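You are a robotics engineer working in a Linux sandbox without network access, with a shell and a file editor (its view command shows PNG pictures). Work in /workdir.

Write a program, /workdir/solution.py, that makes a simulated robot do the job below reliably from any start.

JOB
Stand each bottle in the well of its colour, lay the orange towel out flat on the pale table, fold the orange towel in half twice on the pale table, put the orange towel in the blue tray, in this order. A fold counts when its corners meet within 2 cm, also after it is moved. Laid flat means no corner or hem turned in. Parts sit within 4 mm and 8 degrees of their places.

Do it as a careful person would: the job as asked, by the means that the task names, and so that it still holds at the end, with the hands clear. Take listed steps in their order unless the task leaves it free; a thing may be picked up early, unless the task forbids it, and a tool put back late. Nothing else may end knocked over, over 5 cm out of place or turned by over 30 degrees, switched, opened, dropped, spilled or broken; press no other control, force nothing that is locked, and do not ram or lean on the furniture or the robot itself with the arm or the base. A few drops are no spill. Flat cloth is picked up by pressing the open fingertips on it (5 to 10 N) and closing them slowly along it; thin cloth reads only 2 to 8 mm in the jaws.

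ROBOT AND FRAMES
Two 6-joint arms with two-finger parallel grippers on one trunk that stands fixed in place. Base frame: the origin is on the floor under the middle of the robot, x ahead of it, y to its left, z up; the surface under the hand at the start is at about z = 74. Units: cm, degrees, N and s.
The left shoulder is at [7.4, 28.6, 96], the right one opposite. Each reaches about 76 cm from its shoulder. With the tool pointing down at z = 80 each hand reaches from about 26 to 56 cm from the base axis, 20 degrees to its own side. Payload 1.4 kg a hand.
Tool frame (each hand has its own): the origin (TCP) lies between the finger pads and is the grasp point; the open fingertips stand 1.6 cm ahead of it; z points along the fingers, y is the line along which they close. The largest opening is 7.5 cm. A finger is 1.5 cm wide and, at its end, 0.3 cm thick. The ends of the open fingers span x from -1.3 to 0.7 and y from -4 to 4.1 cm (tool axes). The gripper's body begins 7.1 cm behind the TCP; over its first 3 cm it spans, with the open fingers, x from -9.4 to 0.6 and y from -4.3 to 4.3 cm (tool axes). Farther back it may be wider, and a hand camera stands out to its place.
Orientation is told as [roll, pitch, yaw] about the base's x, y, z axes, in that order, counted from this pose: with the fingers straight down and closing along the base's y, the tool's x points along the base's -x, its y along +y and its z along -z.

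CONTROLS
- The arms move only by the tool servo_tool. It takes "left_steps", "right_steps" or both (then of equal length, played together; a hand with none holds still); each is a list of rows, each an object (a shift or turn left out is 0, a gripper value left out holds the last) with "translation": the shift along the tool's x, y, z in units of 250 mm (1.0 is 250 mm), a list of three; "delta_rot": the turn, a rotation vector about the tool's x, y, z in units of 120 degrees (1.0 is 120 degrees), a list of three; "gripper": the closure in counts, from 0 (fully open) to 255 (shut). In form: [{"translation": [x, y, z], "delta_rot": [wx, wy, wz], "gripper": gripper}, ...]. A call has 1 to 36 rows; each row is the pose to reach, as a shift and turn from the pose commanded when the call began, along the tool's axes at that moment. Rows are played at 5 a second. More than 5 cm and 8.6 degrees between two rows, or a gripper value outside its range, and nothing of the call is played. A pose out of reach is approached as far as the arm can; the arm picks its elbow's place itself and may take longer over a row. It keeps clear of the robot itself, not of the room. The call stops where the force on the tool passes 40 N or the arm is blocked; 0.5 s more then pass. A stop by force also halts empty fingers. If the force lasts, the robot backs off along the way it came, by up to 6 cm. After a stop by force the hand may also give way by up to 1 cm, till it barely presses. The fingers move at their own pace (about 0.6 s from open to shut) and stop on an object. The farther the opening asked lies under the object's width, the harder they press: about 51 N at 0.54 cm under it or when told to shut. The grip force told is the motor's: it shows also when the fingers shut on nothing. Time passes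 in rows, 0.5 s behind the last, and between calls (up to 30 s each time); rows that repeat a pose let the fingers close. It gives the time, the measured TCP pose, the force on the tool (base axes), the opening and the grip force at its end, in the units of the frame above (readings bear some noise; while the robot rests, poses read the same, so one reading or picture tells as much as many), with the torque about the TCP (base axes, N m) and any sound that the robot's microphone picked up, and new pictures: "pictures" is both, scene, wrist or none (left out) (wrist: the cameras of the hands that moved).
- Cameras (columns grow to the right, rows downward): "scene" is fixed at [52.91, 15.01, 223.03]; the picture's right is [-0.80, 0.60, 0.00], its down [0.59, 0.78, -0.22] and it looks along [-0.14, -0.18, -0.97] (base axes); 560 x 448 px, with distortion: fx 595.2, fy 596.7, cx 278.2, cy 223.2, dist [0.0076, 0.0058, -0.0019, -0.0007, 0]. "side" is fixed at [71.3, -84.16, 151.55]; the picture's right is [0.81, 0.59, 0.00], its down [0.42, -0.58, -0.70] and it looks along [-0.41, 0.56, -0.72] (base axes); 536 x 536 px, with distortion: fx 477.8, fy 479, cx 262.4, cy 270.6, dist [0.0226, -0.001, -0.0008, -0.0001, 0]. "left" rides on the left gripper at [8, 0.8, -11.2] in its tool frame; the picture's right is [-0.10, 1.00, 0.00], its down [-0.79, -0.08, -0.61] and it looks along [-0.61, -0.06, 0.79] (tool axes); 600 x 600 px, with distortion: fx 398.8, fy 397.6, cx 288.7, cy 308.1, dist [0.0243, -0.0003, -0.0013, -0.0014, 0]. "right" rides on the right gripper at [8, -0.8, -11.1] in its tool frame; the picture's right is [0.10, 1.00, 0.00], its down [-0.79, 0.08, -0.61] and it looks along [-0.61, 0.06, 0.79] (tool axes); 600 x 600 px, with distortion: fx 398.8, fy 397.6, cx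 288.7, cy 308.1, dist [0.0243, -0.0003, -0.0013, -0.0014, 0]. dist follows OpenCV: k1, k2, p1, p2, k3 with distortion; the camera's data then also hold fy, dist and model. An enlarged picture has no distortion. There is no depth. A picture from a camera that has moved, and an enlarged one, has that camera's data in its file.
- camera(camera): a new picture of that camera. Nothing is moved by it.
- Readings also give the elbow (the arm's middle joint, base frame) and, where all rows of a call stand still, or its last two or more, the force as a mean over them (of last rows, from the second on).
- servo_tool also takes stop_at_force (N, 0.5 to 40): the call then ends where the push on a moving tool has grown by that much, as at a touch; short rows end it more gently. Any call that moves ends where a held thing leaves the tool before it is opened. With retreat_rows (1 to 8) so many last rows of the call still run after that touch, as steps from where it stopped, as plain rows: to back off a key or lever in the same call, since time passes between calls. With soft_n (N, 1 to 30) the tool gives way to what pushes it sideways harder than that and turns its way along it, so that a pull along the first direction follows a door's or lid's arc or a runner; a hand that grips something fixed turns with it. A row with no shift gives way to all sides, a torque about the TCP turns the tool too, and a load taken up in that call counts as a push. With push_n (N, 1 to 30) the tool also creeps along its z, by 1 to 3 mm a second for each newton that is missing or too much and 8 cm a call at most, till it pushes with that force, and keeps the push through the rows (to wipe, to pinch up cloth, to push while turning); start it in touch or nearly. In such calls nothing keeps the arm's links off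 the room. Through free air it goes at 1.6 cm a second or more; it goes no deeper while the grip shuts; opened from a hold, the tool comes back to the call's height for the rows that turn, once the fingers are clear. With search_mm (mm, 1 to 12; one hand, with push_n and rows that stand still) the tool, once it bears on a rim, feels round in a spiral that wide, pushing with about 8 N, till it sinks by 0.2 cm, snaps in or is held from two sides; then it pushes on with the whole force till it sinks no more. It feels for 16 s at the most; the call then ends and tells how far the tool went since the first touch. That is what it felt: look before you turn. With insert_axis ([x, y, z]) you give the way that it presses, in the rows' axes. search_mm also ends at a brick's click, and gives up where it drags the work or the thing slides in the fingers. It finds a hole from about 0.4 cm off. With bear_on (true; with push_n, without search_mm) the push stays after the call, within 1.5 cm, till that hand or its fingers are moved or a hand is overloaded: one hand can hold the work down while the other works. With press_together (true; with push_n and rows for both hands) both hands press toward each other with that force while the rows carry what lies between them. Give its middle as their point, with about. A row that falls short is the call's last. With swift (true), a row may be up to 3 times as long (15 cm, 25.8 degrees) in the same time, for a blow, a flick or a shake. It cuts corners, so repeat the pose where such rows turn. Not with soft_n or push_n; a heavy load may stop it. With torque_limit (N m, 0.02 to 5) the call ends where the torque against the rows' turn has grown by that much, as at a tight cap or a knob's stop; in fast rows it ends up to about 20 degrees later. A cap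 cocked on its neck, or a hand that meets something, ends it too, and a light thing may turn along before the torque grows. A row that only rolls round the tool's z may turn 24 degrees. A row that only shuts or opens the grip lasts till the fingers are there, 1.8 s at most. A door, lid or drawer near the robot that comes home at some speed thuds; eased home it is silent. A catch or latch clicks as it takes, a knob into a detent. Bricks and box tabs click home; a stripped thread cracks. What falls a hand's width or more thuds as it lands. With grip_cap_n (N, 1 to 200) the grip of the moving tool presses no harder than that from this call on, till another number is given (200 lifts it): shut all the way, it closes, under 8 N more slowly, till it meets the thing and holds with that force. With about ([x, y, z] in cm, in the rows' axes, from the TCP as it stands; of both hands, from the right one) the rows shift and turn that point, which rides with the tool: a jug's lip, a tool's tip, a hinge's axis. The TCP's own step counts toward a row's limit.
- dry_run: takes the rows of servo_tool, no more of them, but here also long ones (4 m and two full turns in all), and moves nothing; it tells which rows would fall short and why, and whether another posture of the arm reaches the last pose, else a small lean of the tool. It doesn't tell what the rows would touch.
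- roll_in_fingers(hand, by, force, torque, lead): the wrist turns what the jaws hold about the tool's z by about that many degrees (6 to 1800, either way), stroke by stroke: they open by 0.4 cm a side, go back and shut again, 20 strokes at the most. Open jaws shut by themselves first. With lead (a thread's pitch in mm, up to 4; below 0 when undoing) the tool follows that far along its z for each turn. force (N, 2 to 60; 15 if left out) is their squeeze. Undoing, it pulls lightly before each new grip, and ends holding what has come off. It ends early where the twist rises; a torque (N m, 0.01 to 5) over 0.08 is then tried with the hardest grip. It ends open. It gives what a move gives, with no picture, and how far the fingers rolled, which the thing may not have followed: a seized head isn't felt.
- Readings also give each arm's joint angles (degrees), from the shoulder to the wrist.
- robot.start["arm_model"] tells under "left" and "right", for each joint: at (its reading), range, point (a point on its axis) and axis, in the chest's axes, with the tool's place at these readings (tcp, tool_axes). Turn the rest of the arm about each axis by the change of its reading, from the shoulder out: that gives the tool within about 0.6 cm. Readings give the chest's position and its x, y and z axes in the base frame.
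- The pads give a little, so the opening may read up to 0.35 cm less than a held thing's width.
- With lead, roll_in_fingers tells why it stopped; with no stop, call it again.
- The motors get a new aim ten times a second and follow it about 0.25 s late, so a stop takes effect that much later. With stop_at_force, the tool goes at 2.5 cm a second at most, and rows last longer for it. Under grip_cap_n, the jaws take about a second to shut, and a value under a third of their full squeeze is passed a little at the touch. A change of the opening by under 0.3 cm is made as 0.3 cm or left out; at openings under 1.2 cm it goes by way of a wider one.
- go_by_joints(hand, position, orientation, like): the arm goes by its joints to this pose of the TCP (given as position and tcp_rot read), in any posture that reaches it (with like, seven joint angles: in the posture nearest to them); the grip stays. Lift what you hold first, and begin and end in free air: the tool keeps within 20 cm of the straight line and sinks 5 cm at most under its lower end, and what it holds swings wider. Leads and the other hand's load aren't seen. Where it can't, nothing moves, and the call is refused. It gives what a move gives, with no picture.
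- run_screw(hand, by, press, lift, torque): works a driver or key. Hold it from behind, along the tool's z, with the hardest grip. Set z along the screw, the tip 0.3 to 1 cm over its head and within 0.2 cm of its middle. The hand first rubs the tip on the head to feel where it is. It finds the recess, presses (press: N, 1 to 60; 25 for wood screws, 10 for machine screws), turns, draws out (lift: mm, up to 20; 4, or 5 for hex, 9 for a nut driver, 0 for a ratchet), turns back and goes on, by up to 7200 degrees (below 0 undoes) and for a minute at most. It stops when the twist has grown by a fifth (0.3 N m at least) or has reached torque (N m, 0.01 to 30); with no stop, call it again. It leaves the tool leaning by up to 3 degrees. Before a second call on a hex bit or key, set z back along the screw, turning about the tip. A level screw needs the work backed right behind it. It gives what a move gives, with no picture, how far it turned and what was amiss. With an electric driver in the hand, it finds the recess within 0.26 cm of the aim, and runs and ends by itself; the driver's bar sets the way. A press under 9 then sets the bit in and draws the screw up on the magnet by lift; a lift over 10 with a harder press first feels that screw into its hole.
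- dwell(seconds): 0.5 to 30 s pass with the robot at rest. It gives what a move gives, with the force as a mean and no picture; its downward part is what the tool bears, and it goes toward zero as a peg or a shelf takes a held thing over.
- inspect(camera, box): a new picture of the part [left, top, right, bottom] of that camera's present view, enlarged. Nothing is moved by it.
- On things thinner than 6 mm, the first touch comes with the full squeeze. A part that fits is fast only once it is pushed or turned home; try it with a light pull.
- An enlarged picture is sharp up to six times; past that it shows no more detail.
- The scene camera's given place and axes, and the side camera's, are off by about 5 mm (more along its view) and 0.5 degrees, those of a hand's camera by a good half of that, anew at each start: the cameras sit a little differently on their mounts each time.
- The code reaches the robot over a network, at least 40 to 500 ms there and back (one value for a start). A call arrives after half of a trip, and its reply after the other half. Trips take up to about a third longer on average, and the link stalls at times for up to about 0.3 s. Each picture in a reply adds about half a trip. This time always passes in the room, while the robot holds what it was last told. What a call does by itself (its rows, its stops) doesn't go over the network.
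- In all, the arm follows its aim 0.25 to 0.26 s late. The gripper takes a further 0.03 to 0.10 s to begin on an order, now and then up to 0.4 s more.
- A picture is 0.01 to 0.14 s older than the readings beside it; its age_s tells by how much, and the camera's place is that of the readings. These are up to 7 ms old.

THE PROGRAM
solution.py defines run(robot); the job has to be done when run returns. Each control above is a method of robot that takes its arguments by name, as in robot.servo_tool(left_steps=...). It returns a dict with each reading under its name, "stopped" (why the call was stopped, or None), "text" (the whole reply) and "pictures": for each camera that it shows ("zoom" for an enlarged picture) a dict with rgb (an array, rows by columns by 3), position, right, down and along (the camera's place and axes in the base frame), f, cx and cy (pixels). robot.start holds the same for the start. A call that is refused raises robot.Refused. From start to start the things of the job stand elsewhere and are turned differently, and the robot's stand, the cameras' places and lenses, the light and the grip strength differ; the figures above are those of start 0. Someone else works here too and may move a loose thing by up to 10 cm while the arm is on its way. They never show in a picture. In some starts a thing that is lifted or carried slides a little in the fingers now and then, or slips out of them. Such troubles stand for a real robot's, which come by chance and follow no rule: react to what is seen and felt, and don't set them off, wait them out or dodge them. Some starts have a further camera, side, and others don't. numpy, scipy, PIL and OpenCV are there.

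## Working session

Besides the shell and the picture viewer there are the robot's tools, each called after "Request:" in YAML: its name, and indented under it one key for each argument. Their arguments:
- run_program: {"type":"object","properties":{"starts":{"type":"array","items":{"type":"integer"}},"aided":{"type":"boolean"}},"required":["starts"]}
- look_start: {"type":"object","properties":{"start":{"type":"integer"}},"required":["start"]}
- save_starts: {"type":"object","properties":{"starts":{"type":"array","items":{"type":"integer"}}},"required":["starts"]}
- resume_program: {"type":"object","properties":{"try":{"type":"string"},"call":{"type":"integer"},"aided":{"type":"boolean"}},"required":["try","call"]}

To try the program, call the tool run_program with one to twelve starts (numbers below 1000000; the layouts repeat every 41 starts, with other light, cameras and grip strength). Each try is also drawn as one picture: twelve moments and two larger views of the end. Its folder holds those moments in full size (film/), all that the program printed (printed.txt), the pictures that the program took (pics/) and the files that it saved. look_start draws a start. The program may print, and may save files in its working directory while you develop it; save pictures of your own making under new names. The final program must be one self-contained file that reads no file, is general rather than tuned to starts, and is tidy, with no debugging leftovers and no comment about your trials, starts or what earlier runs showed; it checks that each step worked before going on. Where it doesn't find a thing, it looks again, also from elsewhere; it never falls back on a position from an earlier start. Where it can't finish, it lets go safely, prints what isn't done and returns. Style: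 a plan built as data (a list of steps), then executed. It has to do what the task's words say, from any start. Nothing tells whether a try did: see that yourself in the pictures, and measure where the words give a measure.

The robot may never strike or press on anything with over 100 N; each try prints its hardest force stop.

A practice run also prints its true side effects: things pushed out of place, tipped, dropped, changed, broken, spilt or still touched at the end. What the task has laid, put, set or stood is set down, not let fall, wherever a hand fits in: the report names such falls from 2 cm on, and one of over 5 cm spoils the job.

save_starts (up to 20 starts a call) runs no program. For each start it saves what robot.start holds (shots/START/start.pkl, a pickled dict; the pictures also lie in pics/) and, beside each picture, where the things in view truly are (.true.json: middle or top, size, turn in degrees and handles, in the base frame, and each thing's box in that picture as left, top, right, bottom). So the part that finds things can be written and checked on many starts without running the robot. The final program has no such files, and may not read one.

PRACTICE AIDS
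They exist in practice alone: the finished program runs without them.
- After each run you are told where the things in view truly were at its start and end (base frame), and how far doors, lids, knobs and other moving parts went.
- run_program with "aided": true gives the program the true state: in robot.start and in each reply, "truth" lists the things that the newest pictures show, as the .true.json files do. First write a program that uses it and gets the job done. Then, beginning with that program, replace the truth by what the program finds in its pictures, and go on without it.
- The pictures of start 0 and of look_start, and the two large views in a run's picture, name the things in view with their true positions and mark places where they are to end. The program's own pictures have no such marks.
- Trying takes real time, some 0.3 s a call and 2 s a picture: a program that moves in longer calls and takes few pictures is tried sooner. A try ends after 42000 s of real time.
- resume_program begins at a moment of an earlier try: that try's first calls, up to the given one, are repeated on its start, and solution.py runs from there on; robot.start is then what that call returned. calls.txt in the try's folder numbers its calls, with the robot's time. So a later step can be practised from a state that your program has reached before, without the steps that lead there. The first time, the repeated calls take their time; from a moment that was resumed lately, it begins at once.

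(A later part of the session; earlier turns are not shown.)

```bash
cd /workdir && sed -n '/^class Rig/,$p' src/p1_base.py | grep -v '#dbg'
```

```text
class Rig:
    """The robot's controls in terms of true poses and calibrated views."""

    def __init__(self, robot):
        self.robot, self.time = robot, robot.start["time"]
        self.arms = {hand: Arm(hand, robot.start) for hand in HANDS}
        self.scene = View.of(robot.start["pictures"]["scene"])
        self.balance = {camera: np.ones(3) for camera in ("scene", *HANDS)}
        # How often in a row the robot has declined a pose that the arm model allows.
        self.declined = 0

    def call(self, control, **arguments):
        try:
            reply = getattr(self.robot, control)(**arguments)
        except self.robot.Refused as refusal:
            raise Trouble(f"{control} was refused: {refusal}") from None
        self.time = reply.get("time", self.time)
        for arm in self.arms.values():
            if arm.hand + "_position" in reply:
                arm.take(reply)
        return reply

    def look(self, points):
        """An enlarged scene picture that takes in these points."""
        px = self.scene.pixel(points)
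        size = np.array(self.scene.rgb.shape[1::-1])
        span = size * np.clip((np.ptp(px, axis=0) / size).max(), 1 / 6, 1)
        corner = np.clip((px.min(0) + px.max(0) - span) / 2, 0, size - span)
        if span[0] > 0.9 * size[0]:
            picture = self.call("camera", camera="scene")["pictures"]["scene"]
        else:
            box = [int(v) for v in (*corner, *(corner + span))]
            picture = self.call("inspect", camera="scene", box=box)["pictures"]["zoom"]
        view = View.of(picture)
        view.pose, view.balance = self.scene.pose, self.balance["scene"]
        return view

    def look_around(self, centre, radius):
        return self.look(centre + circle(radius))

    def hand_view(self, hand):
        view = View.of(self.call("camera", camera=hand)["pictures"][hand])
        arm = self.arms[hand]
        view.pose, view.balance = arm.camera_pose(arm.read, arm.errors), self.balance[hand]
        return view

    def commands(self, ways, speed):
        """For each hand, the poses to tell it row by row so that it passes its waypoints."""
        rows = {hand: [] for hand in ways}
        now = {hand: self.arms[hand].told for hand in ways}

        def told(hand, goal, count):
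            arm = self.arms[hand]
            return arm.between(now[hand], arm.command(goal), np.linspace(0, 1, count + 1))

        def excess(leg):
            angles = norm(turn_vector(leg.R[:-1].transpose(0, 2, 1) @ leg.R[1:]))
            return max(norm(np.diff(leg.p, axis=0)).max() / min(speed / 5, 4.8), angles.max() / 8.3)

        for goals in zip(*ways.values()):
            count = 12
            for attempt in range(6):
                legs = [told(hand, goal, count) for hand, goal in zip(ways, goals)]
                worst = max(map(excess, legs))
                if attempt and worst <= 1:
                    break
                count = max(1, int(np.ceil(count * worst)))
            for hand, leg in zip(ways, legs):
                rows[hand] += [Pose(p, R) for p, R in zip(leg.p[1:], leg.R[1:])]
                now[hand] = rows[hand][-1]
        return rows

    def steps(self, hand, poses, openings=None):
        origin = self.arms[hand].told
        steps = [{"translation": (local(origin, pose.p) / 25).tolist(),
                  "delta_rot": (turn_vector(origin.R.T @ pose.R) / 120).tolist()} for pose in poses]
        for step, opening in zip(steps, [] if openings is None else openings):
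            step["gripper"] = int(round(255 * np.clip(1 - opening / FULL_OPENING, 0, 1)))
        return steps

    def move(self, ways, speed=23.0, opening=None, rest=0, loaded=False, **options):
        """Lead hands through their waypoints together; gives the reason if that was cut short.

        opening is one width for all rows, or a list of widths for the first rows.
        loaded tells that the hands press or pull, and so may rest away from their aim.
        """
        rows = self.commands(ways, speed)
        count = max(len(next(iter(rows.values()))), np.size(opening)) + rest
        rows = {hand: poses + poses[-1:] * (count - len(poses)) for hand, poses in rows.items()}
        if opening is not None:
            opening = np.pad(np.atleast_1d(opening), (0, count), "edge")
        for first in range(0, count, 36):
            part = slice(first, first + 36)
            widths = None if opening is None else opening[part]
            steps = {hand + "_steps": self.steps(hand, rows[hand][part], widths) for hand in rows}
            reply = self.call("servo_tool", **steps, **options)
            stopped = OUT_OF_REACH if OUT_OF_REACH in reply["text"] else reply["stopped"]
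            for hand in rows:
                arm, goal = self.arms[hand], rows[hand][part][-1]
                if norm(arm.read.p - goal.p) > 1.5 and not (stopped or loaded or options):
                    self.call("dwell", seconds=0.8)
                missed = (norm(arm.read.p - goal.p) > 0.45
                          or norm(turn_vector(goal.R.T @ arm.read.R)) > 1.5)
                unturned = norm(turn_vector(goal.R.T @ arm.told.R)) < 1
                if stopped or "push_n" in options or missed and not loaded:
                    arm.told = Pose(arm.read.p, goal.R if options and unturned else arm.read.R)
                else:
                    arm.told = goal
            if stopped:
                return stopped
        return None

    def travel(self, ways, **options):
        """A move that has to run to its end."""
        stopped = self.move(ways, **options)
        if stopped:
            raise Trouble(stopped)

    def go(self, hand, *poses, **options):
        self.travel({hand: poses}, **options)

    def settle(self, hand, goal, tolerance):
        """Make up for what friction and sag leave between a hand and its goal, short of a touch."""
        arm = self.arms[hand]
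        for _ in range(4):
            miss, twist = goal.p - arm.pose.p, turn_vector(goal.R @ arm.pose.R.T)
            there = norm(miss * [1, 1, 0.5]) < tolerance and norm(twist) < 12 * tolerance
            if there or miss[2] < -0.25 and arm.force[2] > 5:
                break
            self.go(hand, Pose(arm.aim.p + 0.8 * miss, turn_by(0.6 * twist) @ arm.aim.R))

    def set_jaws(self, hands, opening, **options):
        return self.move({hand: [self.arms[hand].aim] for hand in hands}, opening=opening,
                         **options)

    def bend_elbow(self, hand):
        """Bring back an elbow that has snapped through, and the hand with it, up and inward."""
        arm = self.arms[hand]
        goal = arm.command(shifted(arm.pose, 9 * UP + 7 * unit((shoulder(hand) - arm.read.p) * [1, 1, 0])))
        angles = Rotation.from_matrix(goal.R @ FINGERS_DOWN).as_euler("xyz", degrees=True)
        with contextlib.suppress(Trouble):
            self.call("go_by_joints", hand=hand, position=goal.p.tolist(), orientation=angles.tolist(),
                      like=[*arm.joints[:3], 60, *arm.joints[4:]])
        arm.told = arm.read
```

```bash
cd /workdir && python3 dev/m1.py 4 480 092_start39:321,331,340,427,437,445,626,636,644,863,873,881
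```

```text
(no output)
```

View /workdir/viz/a.jpg

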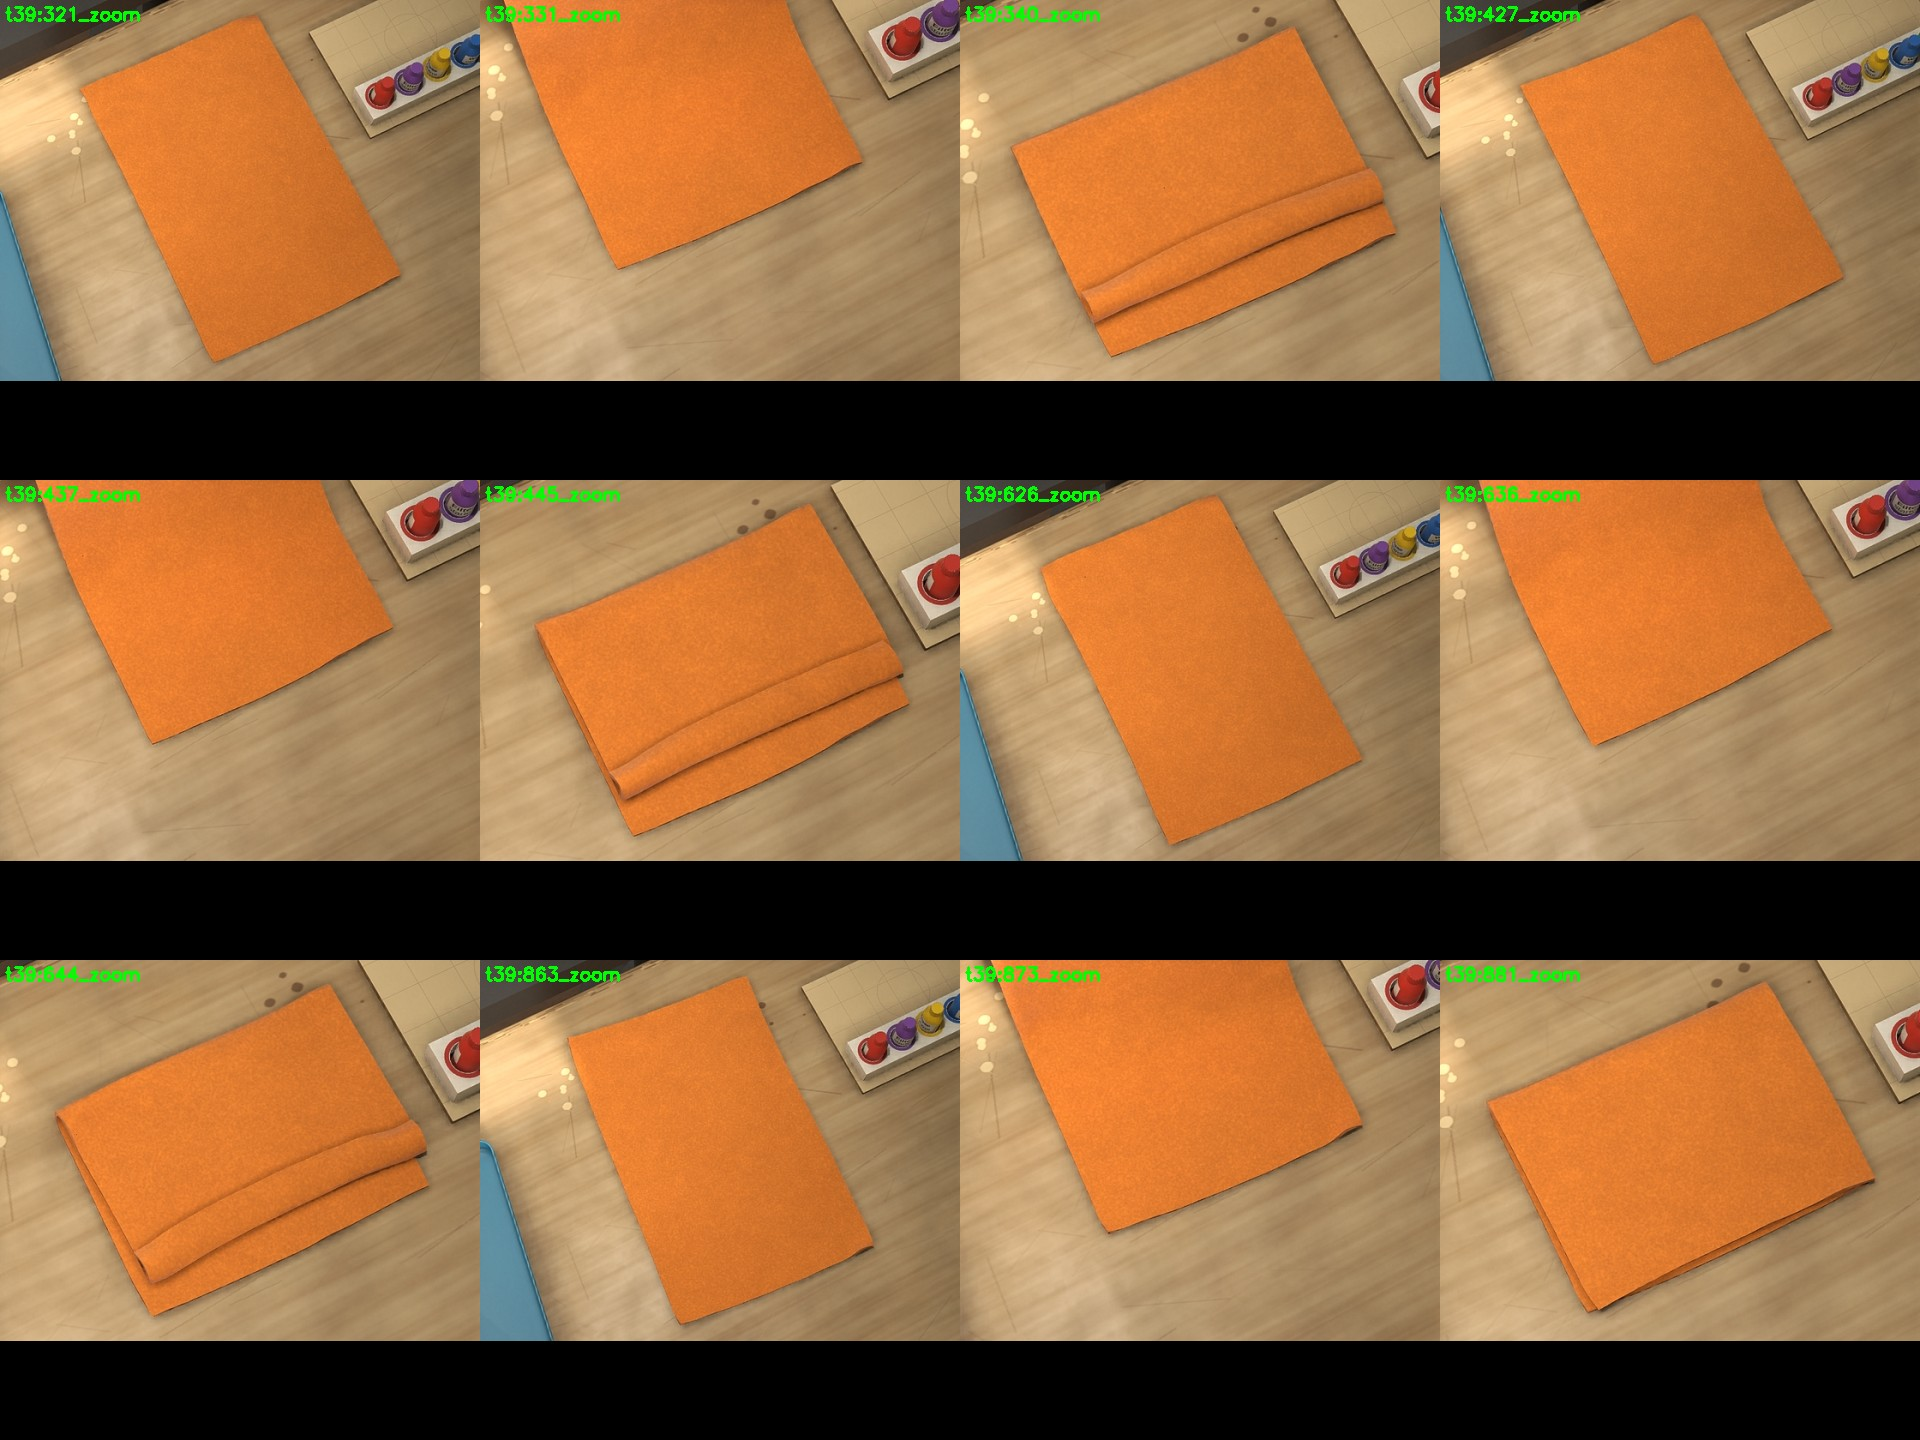

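```bash
cd /workdir && sed -n '/^class Room/,$p' src/p4_see.py | grep -v '#dbg'; sed -n 1,36p src/p8_towel.py; grep -n "def attitude" -A8 src/p1_base.py
```

```text
class Room:
    """What is known of the things of the job."""

    def __init__(self):
        self.wall = self.board = self.tray = self.tray_home = self.holder = self.held = None
        self.bottles, self.doubted, self.calibrated = {}, [], False
        self.tries, self.missed, self.unseen = Counter(), Counter(), Counter()
        # Points of the towel, its outline and its top layer's, and how it was last handled.
        self.cloth, self.towel, self.top = np.zeros((0, 3)), None, None
        self.misses, self.laid, self.lead, self.layers = 0, None, "right", 1
        # The corners under a fold that is yet to be measured, the far corners' places layer by
        # layer, and the widest gap between them.
        self.under, self.stack, self.gap = None, np.zeros((1, 2, 2)), np.inf

    def in_tray(self):
        """The share of the towel's outline that lies within the tray."""
        if not (self.towel and self.tray):
            return 0.0
        return np.all(abs(local(self.tray, self.towel.points))[:, :2] < TRAY_SIZE[:2] / 2, axis=1).mean()

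    def off_towel(self, points):
        return np.min(norm(points[:, None] - self.cloth), axis=1, initial=99)

    def ground(self, point):
        on_board = np.all(abs(local(self.board, point))[..., :2] < BOARD_SIZE[:2] / 2 + 0.7, -1)
        return np.where(on_board, BOARD_Z, TABLE_Z)

    def over_well(self, colour, height, facing=0):
        pose, wells = self.holder
        return Pose(placed(pose, wells[colour] + height * UP), pose.R @ turn("z", facing))

    def seated(self, colour):
        bottle = self.bottles.get(colour)
        return bool(bottle and norm(bottle.p - self.over_well(colour, -WELL_DEPTH).p) < 0.7)

    def refit_holder(self, view):
        """Correct the holder's pose, and with it those of the bottles in its wells."""
        seated, self.holder = list(filter(self.seated, COLOURS)), fit_holder(view, self.holder)
        self.bottles.update({colour: self.over_well(colour, -WELL_DEPTH) for colour in seated})

    def obstacles(self, but=()):
        berth = 1.2 * all(map(self.seated, COLOURS))
        boxes = {colour: Box(Pose(placed(bottle, 4 * UP), bottle.R), 2.8 * UP, BOTTLE_RADIUS, berth)
                 for colour, bottle in self.bottles.items()}
        if self.wall:
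            boxes["wall"] = slab(shifted(self.wall, [0, 5, -10]), np.array([200, 10, 200]))
        if self.holder:
            boxes["holder"] = slab(shifted(self.holder.pose, -HOLDER_SIZE[2] * UP), HOLDER_SIZE)
        if self.board:
            boxes["board"] = slab(self.board, BOARD_SIZE)
        if self.tray:
            boxes["tray"] = slab(self.tray, TRAY_SIZE, 0.5, 0.8)
        if "tray" not in but and self.in_tray() > 0.4:
            return self.obstacles([*but, "tray"]) + tray_walls(self.tray)
        return [box for name, box in boxes.items() if name not in but]


# ---------------------------------------------------------------- laying the towel flat

WORK_AREA = Grid((17, -62), (70, 16), 4)
HIGH_REACH = 73.8
TRAY_RIM = np.vstack(np.linspace(*(np.roll(rectangle(*TRAY_SIZE[:2]), k, 0) for k in (0, 1)), 16)[1:-1])


def survey_towel(rig, room):
    """With the arms out of the way, find the tray and the towel's outline, and check the bottles."""
    raise_hands(rig, room.obstacles())
    clear_view(rig, np.vstack([*WORK_AREA.points(), placed(room.holder.pose, WELLS + 5 * UP)]),
               room.obstacles())
    whole, hidden = rig.look(TABLE.corners()), partial(behind_arms, rig)
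    if not all(shows_seated(whole, room, colour) or hidden(room.over_well(colour, 4).p)
               for colour in filter(room.seated, COLOURS)):
        dbg("RESURVEY")  #dbg
        room.bottles = {}
        survey_bench(rig, room)
    with contextlib.suppress(Trouble):
        room.tray = first_found(partial(find_tray, hidden=hidden), [whole], views_from_elsewhere(rig, room))
    rough = first_found(partial(find_towel, hidden=hidden), [whole], views_from_elsewhere(rig, room))
    view = view_of(rig, room, np.vstack([rough.points[::8] + way for way in circle(3, count=8)]))
    room.towel = find_towel(view, hidden, room.layers * LAYER)
    room.top = find_top(view, room.towel, room.layers * LAYER)
    if room.under is not None:
        measure_fold(room)
    dbg_towel(room)  #dbg


def plan_lane(obstacles):
    """The room beside the flat towel where it fits best, and the frame of its near edge there."""
    x, y, facing = combinations((23, 25, 27), np.arange(-24, 3, 0.5), range(-16, 17, 4))
    x += abs(facing) / 5
    hems = at_height(combinations(np.linspace(-3, 48, 35), TOWEL_WIDTH * np.r_[-0.5, 0.5]).T, 0)
    points = at_height(np.c_[x, y], BOARD_Z)[:, None] + hems @ turn_by(-facing[:, None] * UP)
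    gap = np.min([box_distance(box, at_height(points, box.pose.p[2])).min(1) for box in obstacles], 0)
82:def attitude(yaw, lean=0.0, side=0.0):
83-    """Axes of a tool turned by yaw, whose fingers lean toward yaw and to the left of that."""
84-    yaw, lean, side = np.broadcast_arrays(yaw, lean, side)
85-    return (turn_by(yaw[..., None] * UP) @ turn_by(np.stack([side, -lean, 0 * yaw], -1))
86-            @ FINGERS_DOWN)
87-
88-
89-def yaw_of(R):
90-    M = R @ FINGERS_DOWN
```

```bash
cd /workdir && cat > dev/fsim.py <<'E'
# replay the first fold's planned hand poses offline
import sys; sys.path.insert(0,'/workdir/dev')
from off import *
def sim(o,n,fold=FIRST_FOLD,show=True):
    rig=o.rig; v=o.view(n); room=Room()
    room.towel=find_towel(v,nothing,fold.layers*LAYER); sheet=fit_sheet(room.towel)
    near,(pinches,then)=edge_between(*sheet.corners[:2]),edge_pinches(fold,sheet.corners)
    cost,poses=plan_pinches(rig,pinches,[],1.5,then,play=4.95)
    def put(h,p):
        a=rig.arms[h]; a.told=a.read=a.command(p); a.opening=0.25
    for h in HANDS: put(h,Pose(closed_to(pinches[h],poses[h],0).p+FIRST_LIFT,poses[h].R))
    log=[]
    def move(ways,**k):
        for h,w in ways.items(): put(h,w[-1])
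        log.extend(zip(*ways.values()))
    rig.move=move
    pinned={h:pinches[h].anchor for h in HANDS}
    held,arc=taut_line(rig,poses,pinned,fold.taut)
    carry(rig,arc(held,fold.lift),[],0.03)
    far=edge_between(sheet.corners[3],sheet.corners[2])
    end = edge_between(*(placed(far, (pinned[hand] - corner) @ near.R * [-1, 1, 0] + [-short, side * sheet.sides[0] / 2 + fold.aside, 0])
        for (hand, side), corner, short in zip(HANDS.items(), sheet.corners, fold.short)))
    carry(rig,arc(end,fold.arc),[],0.03); carry(rig,arc(end,[(0,0.8+2*fold.layers*LAYER)]),[],0.03)
    print(o.run,n,'cost %.1f'%cost,'near',near.p[:2].round(1),'facing %.0f'%bearing(near.R[:,0]))
    for i,h in enumerate(HANDS):
        z=lambda R:(lambda d:'%3.0f/%3.0f'%(np.degrees(np.arctan2(d[0],-d[2])),np.degrees(np.arcsin(d[1]))))(R[:,2]@near.R)
        print('  ',h[:1],'yaw %4.0f'%yaw_of(poses[h].R),'pitch/side',z(poses[h].R),'|',' '.join(z(l[i].R) for l in log),'turnz',' '.join('%3.0f'%turn_vector(l[i].R@poses[h].R.T)[2] for l in log))
if __name__=='__main__':
    for a in sys.argv[1:]:
        run,ns=a.split(':'); o=Off(run)
        for n in ns.split(','): sim(o,int(n))
E
python3 dev/fsim.py 092_start39:321,427,626,863 2>&1 | tail -20
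for s in 30 31 32 34; do ls runs/092_start$s/pics/*.png | xargs -n1 basename | tr '\n' ' ' | sed 's/.png//g' | tail -c 620; echo; done
```

```text
092_start39 321 cost 2.7 near [ 23.8 -15.1] facing 0
   l yaw  -90 pitch/side   3/ -6 |   3/ -6   3/ -6  13/ -6  33/ -6  33/ -6  48/ -6 turnz  -0  -0  -0  -0  -0  -0
   r yaw  -89 pitch/side   3/ 12 |   3/ 12   8/ 12   8/ 12   8/ 12  13/ 12  18/ 12 turnz   0  -0  -0  -0  -0  -0
092_start39 427 cost 2.9 near [ 23.8 -14.1] facing -0
   l yaw  -91 pitch/side   3/-12 |   3/-12   3/-12   8/-12  33/-12  33/-12  48/-12 turnz  -0  -0   0   0   0   0
   r yaw  -90 pitch/side   3/ 12 |   3/ 12   8/ 12   8/ 12   8/ 12  13/ 12  18/ 12 turnz  -0  -0   0   0   0   0
092_start39 626 cost 2.7 near [ 23.8 -15.5] facing 0
   l yaw  -90 pitch/side   3/-12 |   3/-12   3/-12  13/-12  33/-13  33/-13  48/-13 turnz   0   0  -1  -1  -1  -1
   r yaw  -89 pitch/side   3/ 12 |   3/ 12   8/ 12   8/ 12   8/ 12  13/ 12  13/ 12 turnz   0   0  -1  -1  -1  -1
092_start39 863 cost 4.3 near [ 23.8 -15.4] facing -4
   l yaw  -94 pitch/side   3/-24 |   3/-24   3/-24   9/-24  18/-24  33/-23  33/-23 turnz   0   0   1   1   1   1
   r yaw   87 pitch/side   3/ 12 |   3/ 12   8/ 12   8/ 12   8/ 12   8/ 12  13/ 12 turnz   0   0   1   1   1   1
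left 146_left 163_left 178_left 183_left 185_left 193_left 195_zoom 196_zoom 199_scene 200_zoom 211_left 213_left 228_zoom 245_scene 246_zoom 249_left 250_right 265_scene 266_zoom 275_right 277_right 290_zoom 306_scene 307_zoom 310_left 311_right 325_scene 326_zoom 329_left 330_right 336_zoom 344_scene 345_zoom 348_left 349_right 355_zoom 363_scene 364_zoom 367_scene 375_scene 376_zoom 379_left 380_right 385_left 386_right 395_scene 396_zoom 399_scene 405_scene 406_zoom 409_scene 415_scene 416_zoom 419_scene 425_scene 426_zoom 429_scene 435_scene 436_zoom 439_scene 445_scene 446_zoom 449_scene 455_scene 456_zoom 
43_zoom 044_zoom 047_left 053_left 055_left 064_left 067_left 073_left 075_left 084_left 086_left 104_left 118_left 124_left 127_left 134_left 137_left 153_left 166_left 172_left 174_left 183_left 186_left 203_right 219_left 224_left 226_left 234_left 236_zoom 237_zoom 239_scene 240_zoom 241_zoom 244_scene 252_scene 253_zoom 263_left 265_left 280_zoom 297_scene 298_zoom 301_left 302_right 316_scene 317_zoom 320_left 321_right 327_zoom 335_scene 336_zoom 339_left 340_right 346_zoom 354_scene 355_zoom 358_scene 366_scene 367_zoom 370_left 371_right 376_left 377_right 386_scene 387_zoom 390_scene 398_scene 399_zoom 
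eft 038_left 040_left 049_left 052_left 058_left 060_left 069_left 072_left 078_left 081_left 089_left 092_left 098_left 100_left 109_left 111_left 118_left 121_left 129_left 131_zoom 132_zoom 135_scene 136_zoom 147_left 149_left 165_zoom 183_scene 184_zoom 193_right 196_right 204_right 206_right 221_zoom 238_scene 239_zoom 242_left 243_right 258_scene 259_zoom 262_left 263_right 269_zoom 277_scene 278_zoom 281_left 282_right 288_zoom 296_scene 297_zoom 300_scene 308_scene 309_zoom 312_left 313_right 318_left 325_scene 326_zoom 329_left 330_right 335_left 336_right 345_scene 346_zoom 349_scene 357_scene 358_zoom 
left 064_left 074_left 077_zoom 078_zoom 081_left 087_left 089_left 097_left 101_right 119_left 125_left 127_left 135_left 137_left 153_left 168_left 174_left 176_left 186_left 188_zoom 189_zoom 191_left 192_zoom 193_zoom 196_scene 197_zoom 206_left 209_left 224_zoom 242_scene 243_zoom 247_scene 248_zoom 257_scene 258_zoom 267_right 269_right 283_zoom 300_scene 301_zoom 304_left 305_right 319_scene 320_zoom 323_left 324_right 330_zoom 338_scene 339_zoom 342_left 343_right 349_zoom 357_scene 358_zoom 361_scene 369_scene 370_zoom 373_left 374_right 379_left 380_right 389_scene 390_zoom 393_scene 401_scene 402_zoom 
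```

```bash
cd /workdir && python3 dev/fsim.py 092_start30:326 092_start31:317 092_start32:259 092_start34:320 2>&1 | tail -20; cat dev/t1.py | head -40; ls runs | grep -E '^(08[5-9]|09[01])' | tr '\n' ' '
```

```text
092_start30 326 cost 2.5 near [23.9 -5. ] facing 2
   l yaw  -88 pitch/side   3/ -6 |   3/ -6   3/ -6   8/ -6  18/ -6  33/ -6  33/ -6 turnz   0   0   1   1   0   0
   r yaw  -88 pitch/side   3/ 12 |   3/ 12   3/ 12   8/ 12   8/ 12  13/ 12  18/ 12 turnz  -0  -0   1   1   1   1
092_start31 317 cost 2.5 near [ 23.9 -10.1] facing 0
   l yaw  -90 pitch/side   3/-12 |   3/-12   3/-12   8/-12  18/-12  33/-12  33/-12 turnz  -0  -0  -1  -1  -1  -1
   r yaw  -90 pitch/side   3/ 12 |   3/ 12   3/ 12   8/ 12   8/ 12   8/ 12  13/ 12 turnz   0   0  -1  -1  -1  -1
092_start32 259 cost 5.0 near [ 23.3 -16.2] facing -0
   l yaw  -91 pitch/side   3/-12 |   3/-12   3/-12  13/-12  33/-12  33/-12  48/-12 turnz  -0  -0  -0  -0  -0  -0
   r yaw  -90 pitch/side   3/ 12 |   3/ 12   8/ 12   8/ 12   8/ 12  13/ 12  13/ 12 turnz  -0  -0  -0  -0  -0  -0
092_start34 320 cost 3.1 near [ 23.8 -12.7] facing -1
   l yaw  -91 pitch/side   3/-12 |   3/-12   3/-12  13/-12  33/-12  33/-12  48/-12 turnz   0   0  -0  -0  -0  -0
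   r yaw  -90 pitch/side   3/ 12 |   3/ 12   3/ 12   8/ 12   8/ 12   8/ 12  13/ 12 turnz   0   0  -0  -0  -0  -0
# compact timeline
import sys,re,glob
for d in sorted(glob.glob(f'/workdir/runs/{sys.argv[1]}_start*'),key=lambda d:int(d.split('start')[1])):
    if sys.argv[2:] and d.split('start')[1] not in sys.argv[2:]: continue
    out=[];last=None
    ab={'calibrate':'cal','find the bottles':'bench','stand each':'b','find the towel':'see','make room':'ROOM','lay the towel':'FLAT','fold the towel in half again':'F2','fold the towel in half':'F1','bring the tray':'FETCH','put the towel':'PUT','put the tray':'BACK','leave the hands':'CLR'}
    for l in open(d+'/log.txt'):
        m=re.match(r'\[(\d+) (\d+)s\] (.*)',l)
        if not m: continue
        n,t,s=m.groups();o=None
        if s.startswith('STEP'):
            k=next(v for a,v in ab.items() if s[5:].startswith(a))
            o=f'{k}@{t}[{n}]' if k not in('b','cal','bench','see') else None
            if k=='b': o='b'
        elif s.startswith('TROUBLE'): o='!'+s[8:40].strip()
        elif s.startswith('LENGTH'): o='L%.0f'%float(s.split()[1])
        elif s.startswith('span'): o='S%.0f'%float(s.split()[2])
        elif s.startswith('LAID'): o=s.split()[1][:5]
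        elif s.startswith('MEASURED'): o='gap'+s.split()[-1]
        elif s.startswith('slide') and last!='slide': o='slide'
        elif s.startswith('RESURVEY'): o='RESURVEY'
        if o: 
            out.append(o);last=o
    txt=' '.join(out)
    print(d.split('/')[-1],txt[:1100],'END',t,'\n')
085_start41 085_start55 085_start58 085_start59 085_start61 085_start64 085_start65 085_start66 085_start67 085_start68 085_start69 085_start70 089_start59 089_start83 089_start84 089_start85 089_start86 089_start87 089_start88 089_start89 089_start91 089_start92 089_start93 089_start94 090_start101 090_start102 090_start103 090_start104 090_start59 090_start82 090_start90 090_start95 090_start96 090_start97 090_start98 090_start99 091_start105 091_start106 091_start107 091_start108 091_start109 091_start110 091_start111 091_start123 091_start124 091_start125 091_start126 091_start127 
```

```bash
cd /workdir && grep -n "#dbg" src/p7_cloth.py src/p8_towel.py | cut -c1-220; awk '/STEP fold the towel in half$/,/MEASURED/' runs/091_start110/log.txt | cut -c1-260 | head -50; grep -m3 "STEP fold" runs/091_start110/log.txt
```

```text
src/p7_cloth.py:94:    dbg("dragged", [rig.arms[h].tip - pinned[h] for h in poses], [rig.arms[h].opening for h in poses])  #dbg
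src/p7_cloth.py:148:        dbg("  carry", [(h[0], tips[h].p, turn_vector(best[h].R @ tips[h].R.T).round()) for h in tips], cost)  #dbg
src/p8_towel.py:16:        dbg("RESURVEY")  #dbg
src/p8_towel.py:27:    dbg_towel(room)  #dbg
src/p8_towel.py:60:    k = cost.argmin(); dbg("tray way", cost[k], bow_x[k], bow_y[k], lag[k], "gap", gap[k].min(), "near", nearest[k].min(), "right", rightmost[k].min() - rightmost[0, [0, -1]].min())  #dbg
src/p8_towel.py:77:        dbg("confirm tray", depth, np.sum(wrong & ~behind_arms(rig, probes)))  #dbg
src/p8_towel.py:95:    dbg("tray grip", cost.min(), along[best], side[best], yaw[best], lean[best], float(last))  #dbg
src/p8_towel.py:104:    dbg("tray held", rig.arms[hand].opening, rig.arms[hand].pose.p - start.p)  #dbg
src/p8_towel.py:110:    dbg("tray moved", stopped, room.tray.p - goal.p, bearing(room.tray.R[:, 0]) - bearing(goal.R[:, 0]))  #dbg
src/p8_towel.py:140:    dbg("make room", need, taken.reshape(len(beyond), -1).mean(1))  #dbg
src/p8_towel.py:155:        dbg("confirm", hand, depth, seen.sum(), np.sum(sample(wrong, view.pixel(probes)).min(0) > 0.5))  #dbg
src/p8_towel.py:168:    dbg("take corners", cost, {h: (yaw_of(p.R).round(), p.R[:, 2]) for h, p in poses.items()})  #dbg
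src/p8_towel.py:177:    dbg_hold(rig)  #dbg
src/p8_towel.py:230:            dbg("tip", hand, pinch.anchor, round(pinch.inward), cost)  #dbg
src/p8_towel.py:286:    k = cost.argmin(); dbg("level pose", hand, point, yaw[k], lean + more[k], roll + twist[k], cost[k])  #dbg
src/p8_towel.py:307:            dbg("BARRED", sys.exc_info()[1])  #dbg
src/p8_towel.py:318:            dbg("lowest", lowest - top, miss, sight[1]); dbg("     ", *_true_towel())  #dbg
src/p8_towel.py:338:        if PICS: rig.hand_view(hand)  #dbg
src/p8_towel.py:344:        if PICS: rig.hand_view(hand); dbg("caught", hand_span(rig), rig.arms[hand].opening, *_true_towel())  #dbg
src/p8_towel.py:360:    if PICS: carry(rig, [first, level], room.obstacles(), speed=18); dbg_side(rig, 32)  #dbg
src/p8_towel.py:361:    if PICS: return carry(rig, [last], room.obstacles(), speed=18)  #dbg
src/p8_towel.py:375:    dbg_side(rig)  #dbg
src/p8_towel.py:403:    dbg("span", slack, hand_span(rig) - 0.7)  #dbg
src/p8_towel.py:404:    dbg_side(rig, 32)  #dbg
src/p8_towel.py:420:        dbg_cap()  #dbg
src/p8_towel.py:425:        dbg("LENGTH", length)  #dbg
src/p8_towel.py:480:    dbg_hold(rig)  #dbg
src/p8_towel.py:500:    dbg("LAID", lay_out.__name__)  #dbg
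src/p8_towel.py:560:        dbg("slide", ahead, aside, twist, plans[-1][0], {h: (yaw_of(w.R)[[0, -1]], w.R[[0, -1], 2, 0]) for h, w in plans[-1][1].items()})  #dbg
src/p8_towel.py:602:    dbg("layers", [a.opening for a in rig.arms.values()], [(pinned[h] - c) @ near.R for h, c in zip(HANDS, sheet.corners)])  #dbg
src/p8_towel.py:608:    dbg("far edge", far.p, local(edge_between(*sheet.corners[[3, 2]]), far.p), bearing(far.R[:, 0]) - bearing(sheet.corners[3] - sheet.corners[2]) + 90)  #dbg
src/p8_towel.py:609:    dbg_side(rig, 18)  #dbg
src/p8_towel.py:615:    dbg_hold(rig, True)  #dbg
src/p8_towel.py:630:    dbg("MEASURED", room.layers // 2, *(room.stack[1:] - room.stack[0]).reshape(-1, 2), room.gap)  #dbg
src/p8_towel.py:648:    dbg("in reach", fold.layers, plan_pinches(rig, pinches, room.obstacles(), 1.5, then, play=5)[0])  #dbg
src/p8_towel.py:720:    dbg("fetch", np.array(costs))  #dbg
src/p8_towel.py:732:    dbg("left lying", side, np.mean(sample(coloured(view, "orange", 1.1), view.pixel(probes))))  #dbg
src/p8_towel.py:740:    dbg("layers", [a.opening for a in rig.arms.values()], [a.tip - pinned[h] for h, a in rig.arms.items()])  #dbg
src/p8_towel.py:751:        dbg_hold(rig, True)  #dbg
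src/p8_towel.py:754:    dbg_side(rig, 18)  #dbg
src/p8_towel.py:757:    dbg("IN TRAY", room.in_tray(), local(room.tray, room.towel.points).min(0), local(room.tray, room.towel.points).max(0))  #dbg
[254 434s] STEP fold the towel in half 1
[272 471s] STEP fold the towel in half again 1
```

```bash
cd /workdir && cat > dev/f1s.py <<'E'
import re,glob,sys
rows=[]
for d in sorted(glob.glob('/workdir/runs/0[789]*_start*')):
    if int(d.split('/')[-1][:3])<78: continue
    try: L=open(d+'/log.txt').read().split('\n')
    except: continue
    on=False
    for l in L:
        if 'STEP' in l: on=bool(re.search(r'STEP fold the towel in half \d',l)); cur={}
        if not on: continue
        if 'take corners' in l: cur['take']=l.split('take corners')[1]
        if '  carry' in l: cur['carry']=l.split('carry')[1]
        if 'layers' in l: cur['lay']=l.split('layers')[1]
        if 'MEASURED' in l and 'carry' in cur:
            n=lambda s:[float(x) for x in re.findall(r'-?\d+\.?\d*(?:e-?\d+)?',re.sub(r'float64|float32','',s))]
            t,c,y=n(cur['take']),n(cur['carry']),n(cur.get('lay',''))
            rows.append((d.split('/')[-1],float(l.split()[-1]),t,c,y,l.split('MEASURED')[1]))
for r in sorted(rows,key=lambda r:-r[1]):
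    t,c=r[2],r[3]
    print(r[0].replace('start',''),'gap %.1f'%r[1],'yaw',t[1],t[5],'side %.2f %.2f'%(t[3],t[7]),'pitch',c[4],c[10],'x %.0f'%c[0],'open',r[4][:2])
E
python3 dev/f1s.py > /tmp/f1.txt; wc -l /tmp/f1.txt; head -24 /tmp/f1.txt; python3 - <<'E'
import collections
c=collections.defaultdict(list)
for l in open('/tmp/f1.txt'):
    w=l.split(); c[(round(float(w[10])/5)*5,round(float(w[5])/90))].append(float(w[2]))
for k in sorted(c): v=c[k]; print(k,len(v),sum(x>1.8 for x in v),round(sorted(v)[len(v)//2],2))
E
```

```text
113 /tmp/f1.txt
081_17 gap 2.8 yaw -91.0 -87.0 side 0.10 0.50 pitch -15.0 0.0 x 54 open [0.38, 0.2]
090_99 gap 2.8 yaw -89.0 -88.0 side -0.31 0.21 pitch 0.0 0.0 x 50 open [0.46, 0.43]
091_125 gap 2.2 yaw -89.0 -89.0 side -0.10 0.21 pitch -10.0 0.0 x 50 open [0.4, 0.68]
089_87 gap 2.0 yaw -92.0 -92.0 side -0.11 0.21 pitch -10.0 0.0 x 51 open [0.31, 0.36]
091_123 gap 1.8 yaw -90.0 -89.0 side 0.00 0.31 pitch -10.0 0.0 x 50 open [0.59, 0.3]
089_94 gap 1.7 yaw -91.0 90.0 side -0.00 0.50 pitch -10.0 0.0 x 50 open [0.42, 0.39]
091_123 gap 1.7 yaw -91.0 -90.0 side -0.00 0.31 pitch -10.0 0.0 x 50 open [0.55, 0.37]
085_67 gap 1.7 yaw -92.0 -92.0 side -0.11 0.21 pitch -10.0 0.0 x 51 open [0.54, 0.65]
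078_9 gap 1.6 yaw -91.0 -91.0 side -0.00 0.41 pitch -30.0 15.0 x 53 open [0.4, 0.59]
089_94 gap 1.6 yaw -90.0 91.0 side 0.00 0.50 pitch -10.0 0.0 x 49 open [0.36, 0.41]
089_89 gap 1.6 yaw -92.0 -91.0 side -0.11 0.31 pitch -5.0 0.0 x 51 open [0.43, 0.43]
090_101 gap 1.6 yaw -89.0 -89.0 side -0.10 0.31 pitch 0.0 0.0 x 49 open [0.59, 0.5]
090_96 gap 1.5 yaw -91.0 90.0 side -0.00 0.50 pitch -15.0 0.0 x 50 open [0.42, 0.68]
079_13 gap 1.5 yaw -90.0 -89.0 side -0.10 0.21 pitch -15.0 0.0 x 51 open [0.39, 0.42]
080_12 gap 1.5 yaw -97.0 84.0 side -0.01 0.49 pitch -30.0 0.0 x 54 open [0.4, 0.4]
082_19 gap 1.4 yaw -90.0 -90.0 side -0.00 0.31 pitch 0.0 0.0 x 49 open [0.41, 0.4]
082_18 gap 1.4 yaw -88.0 -87.0 side -0.10 0.21 pitch -10.0 0.0 x 50 open [0.33, 0.42]
078_5 gap 1.4 yaw -90.0 -89.0 side -0.10 0.21 pitch -15.0 0.0 x 52 open [0.36, 0.4]
090_102 gap 1.4 yaw -88.0 -88.0 side -0.10 0.21 pitch -5.0 0.0 x 50 open [0.44, 0.4]
082_29 gap 1.3 yaw -91.0 -90.0 side -0.11 0.21 pitch -5.0 0.0 x 51 open [0.43, 0.42]
081_18 gap 1.3 yaw -91.0 -90.0 side -0.21 0.21 pitch -15.0 0.0 x 51 open [0.39, 0.42]
081_22 gap 1.3 yaw -92.0 -92.0 side -0.11 0.31 pitch -15.0 0.0 x 52 open [0.57, 0.44]
081_21 gap 1.3 yaw -90.0 -90.0 side -0.10 0.21 pitch -15.0 0.0 x 52 open [0.39, 0.42]
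090_104 gap 1.2 yaw -90.0 -90.0 side -0.10 0.31 pitch 0.0 0.0 x 51 open [0.68, 0.62]
(-30, -1) 5 0 1.0
(-30, 1) 6 0 0.8
(-15, -1) 32 1 0.8
(-15, 1) 7 0 0.9
(-10, -1) 17 2 1.1
(-10, 1) 8 0 1.1
(-5, -1) 12 0 0.7
(-5, 1) 4 0 0.7
(0, -1) 20 1 0.8
(0, 1) 2 0 0.9
```

```bash
cd /workdir && python3 dev/build.py final && python3 dev/lint.py; python3 -m py_compile solution.py && wc solution.py && grep -nE "dbg|PICS|truth|open\(" solution.py | head; cp solution.py final_093.py; rm -rf src_bak093; cp -r src src_bak093
```

```text
2783 lines
undefined set()
  2783  16555 133689 solution.py
```

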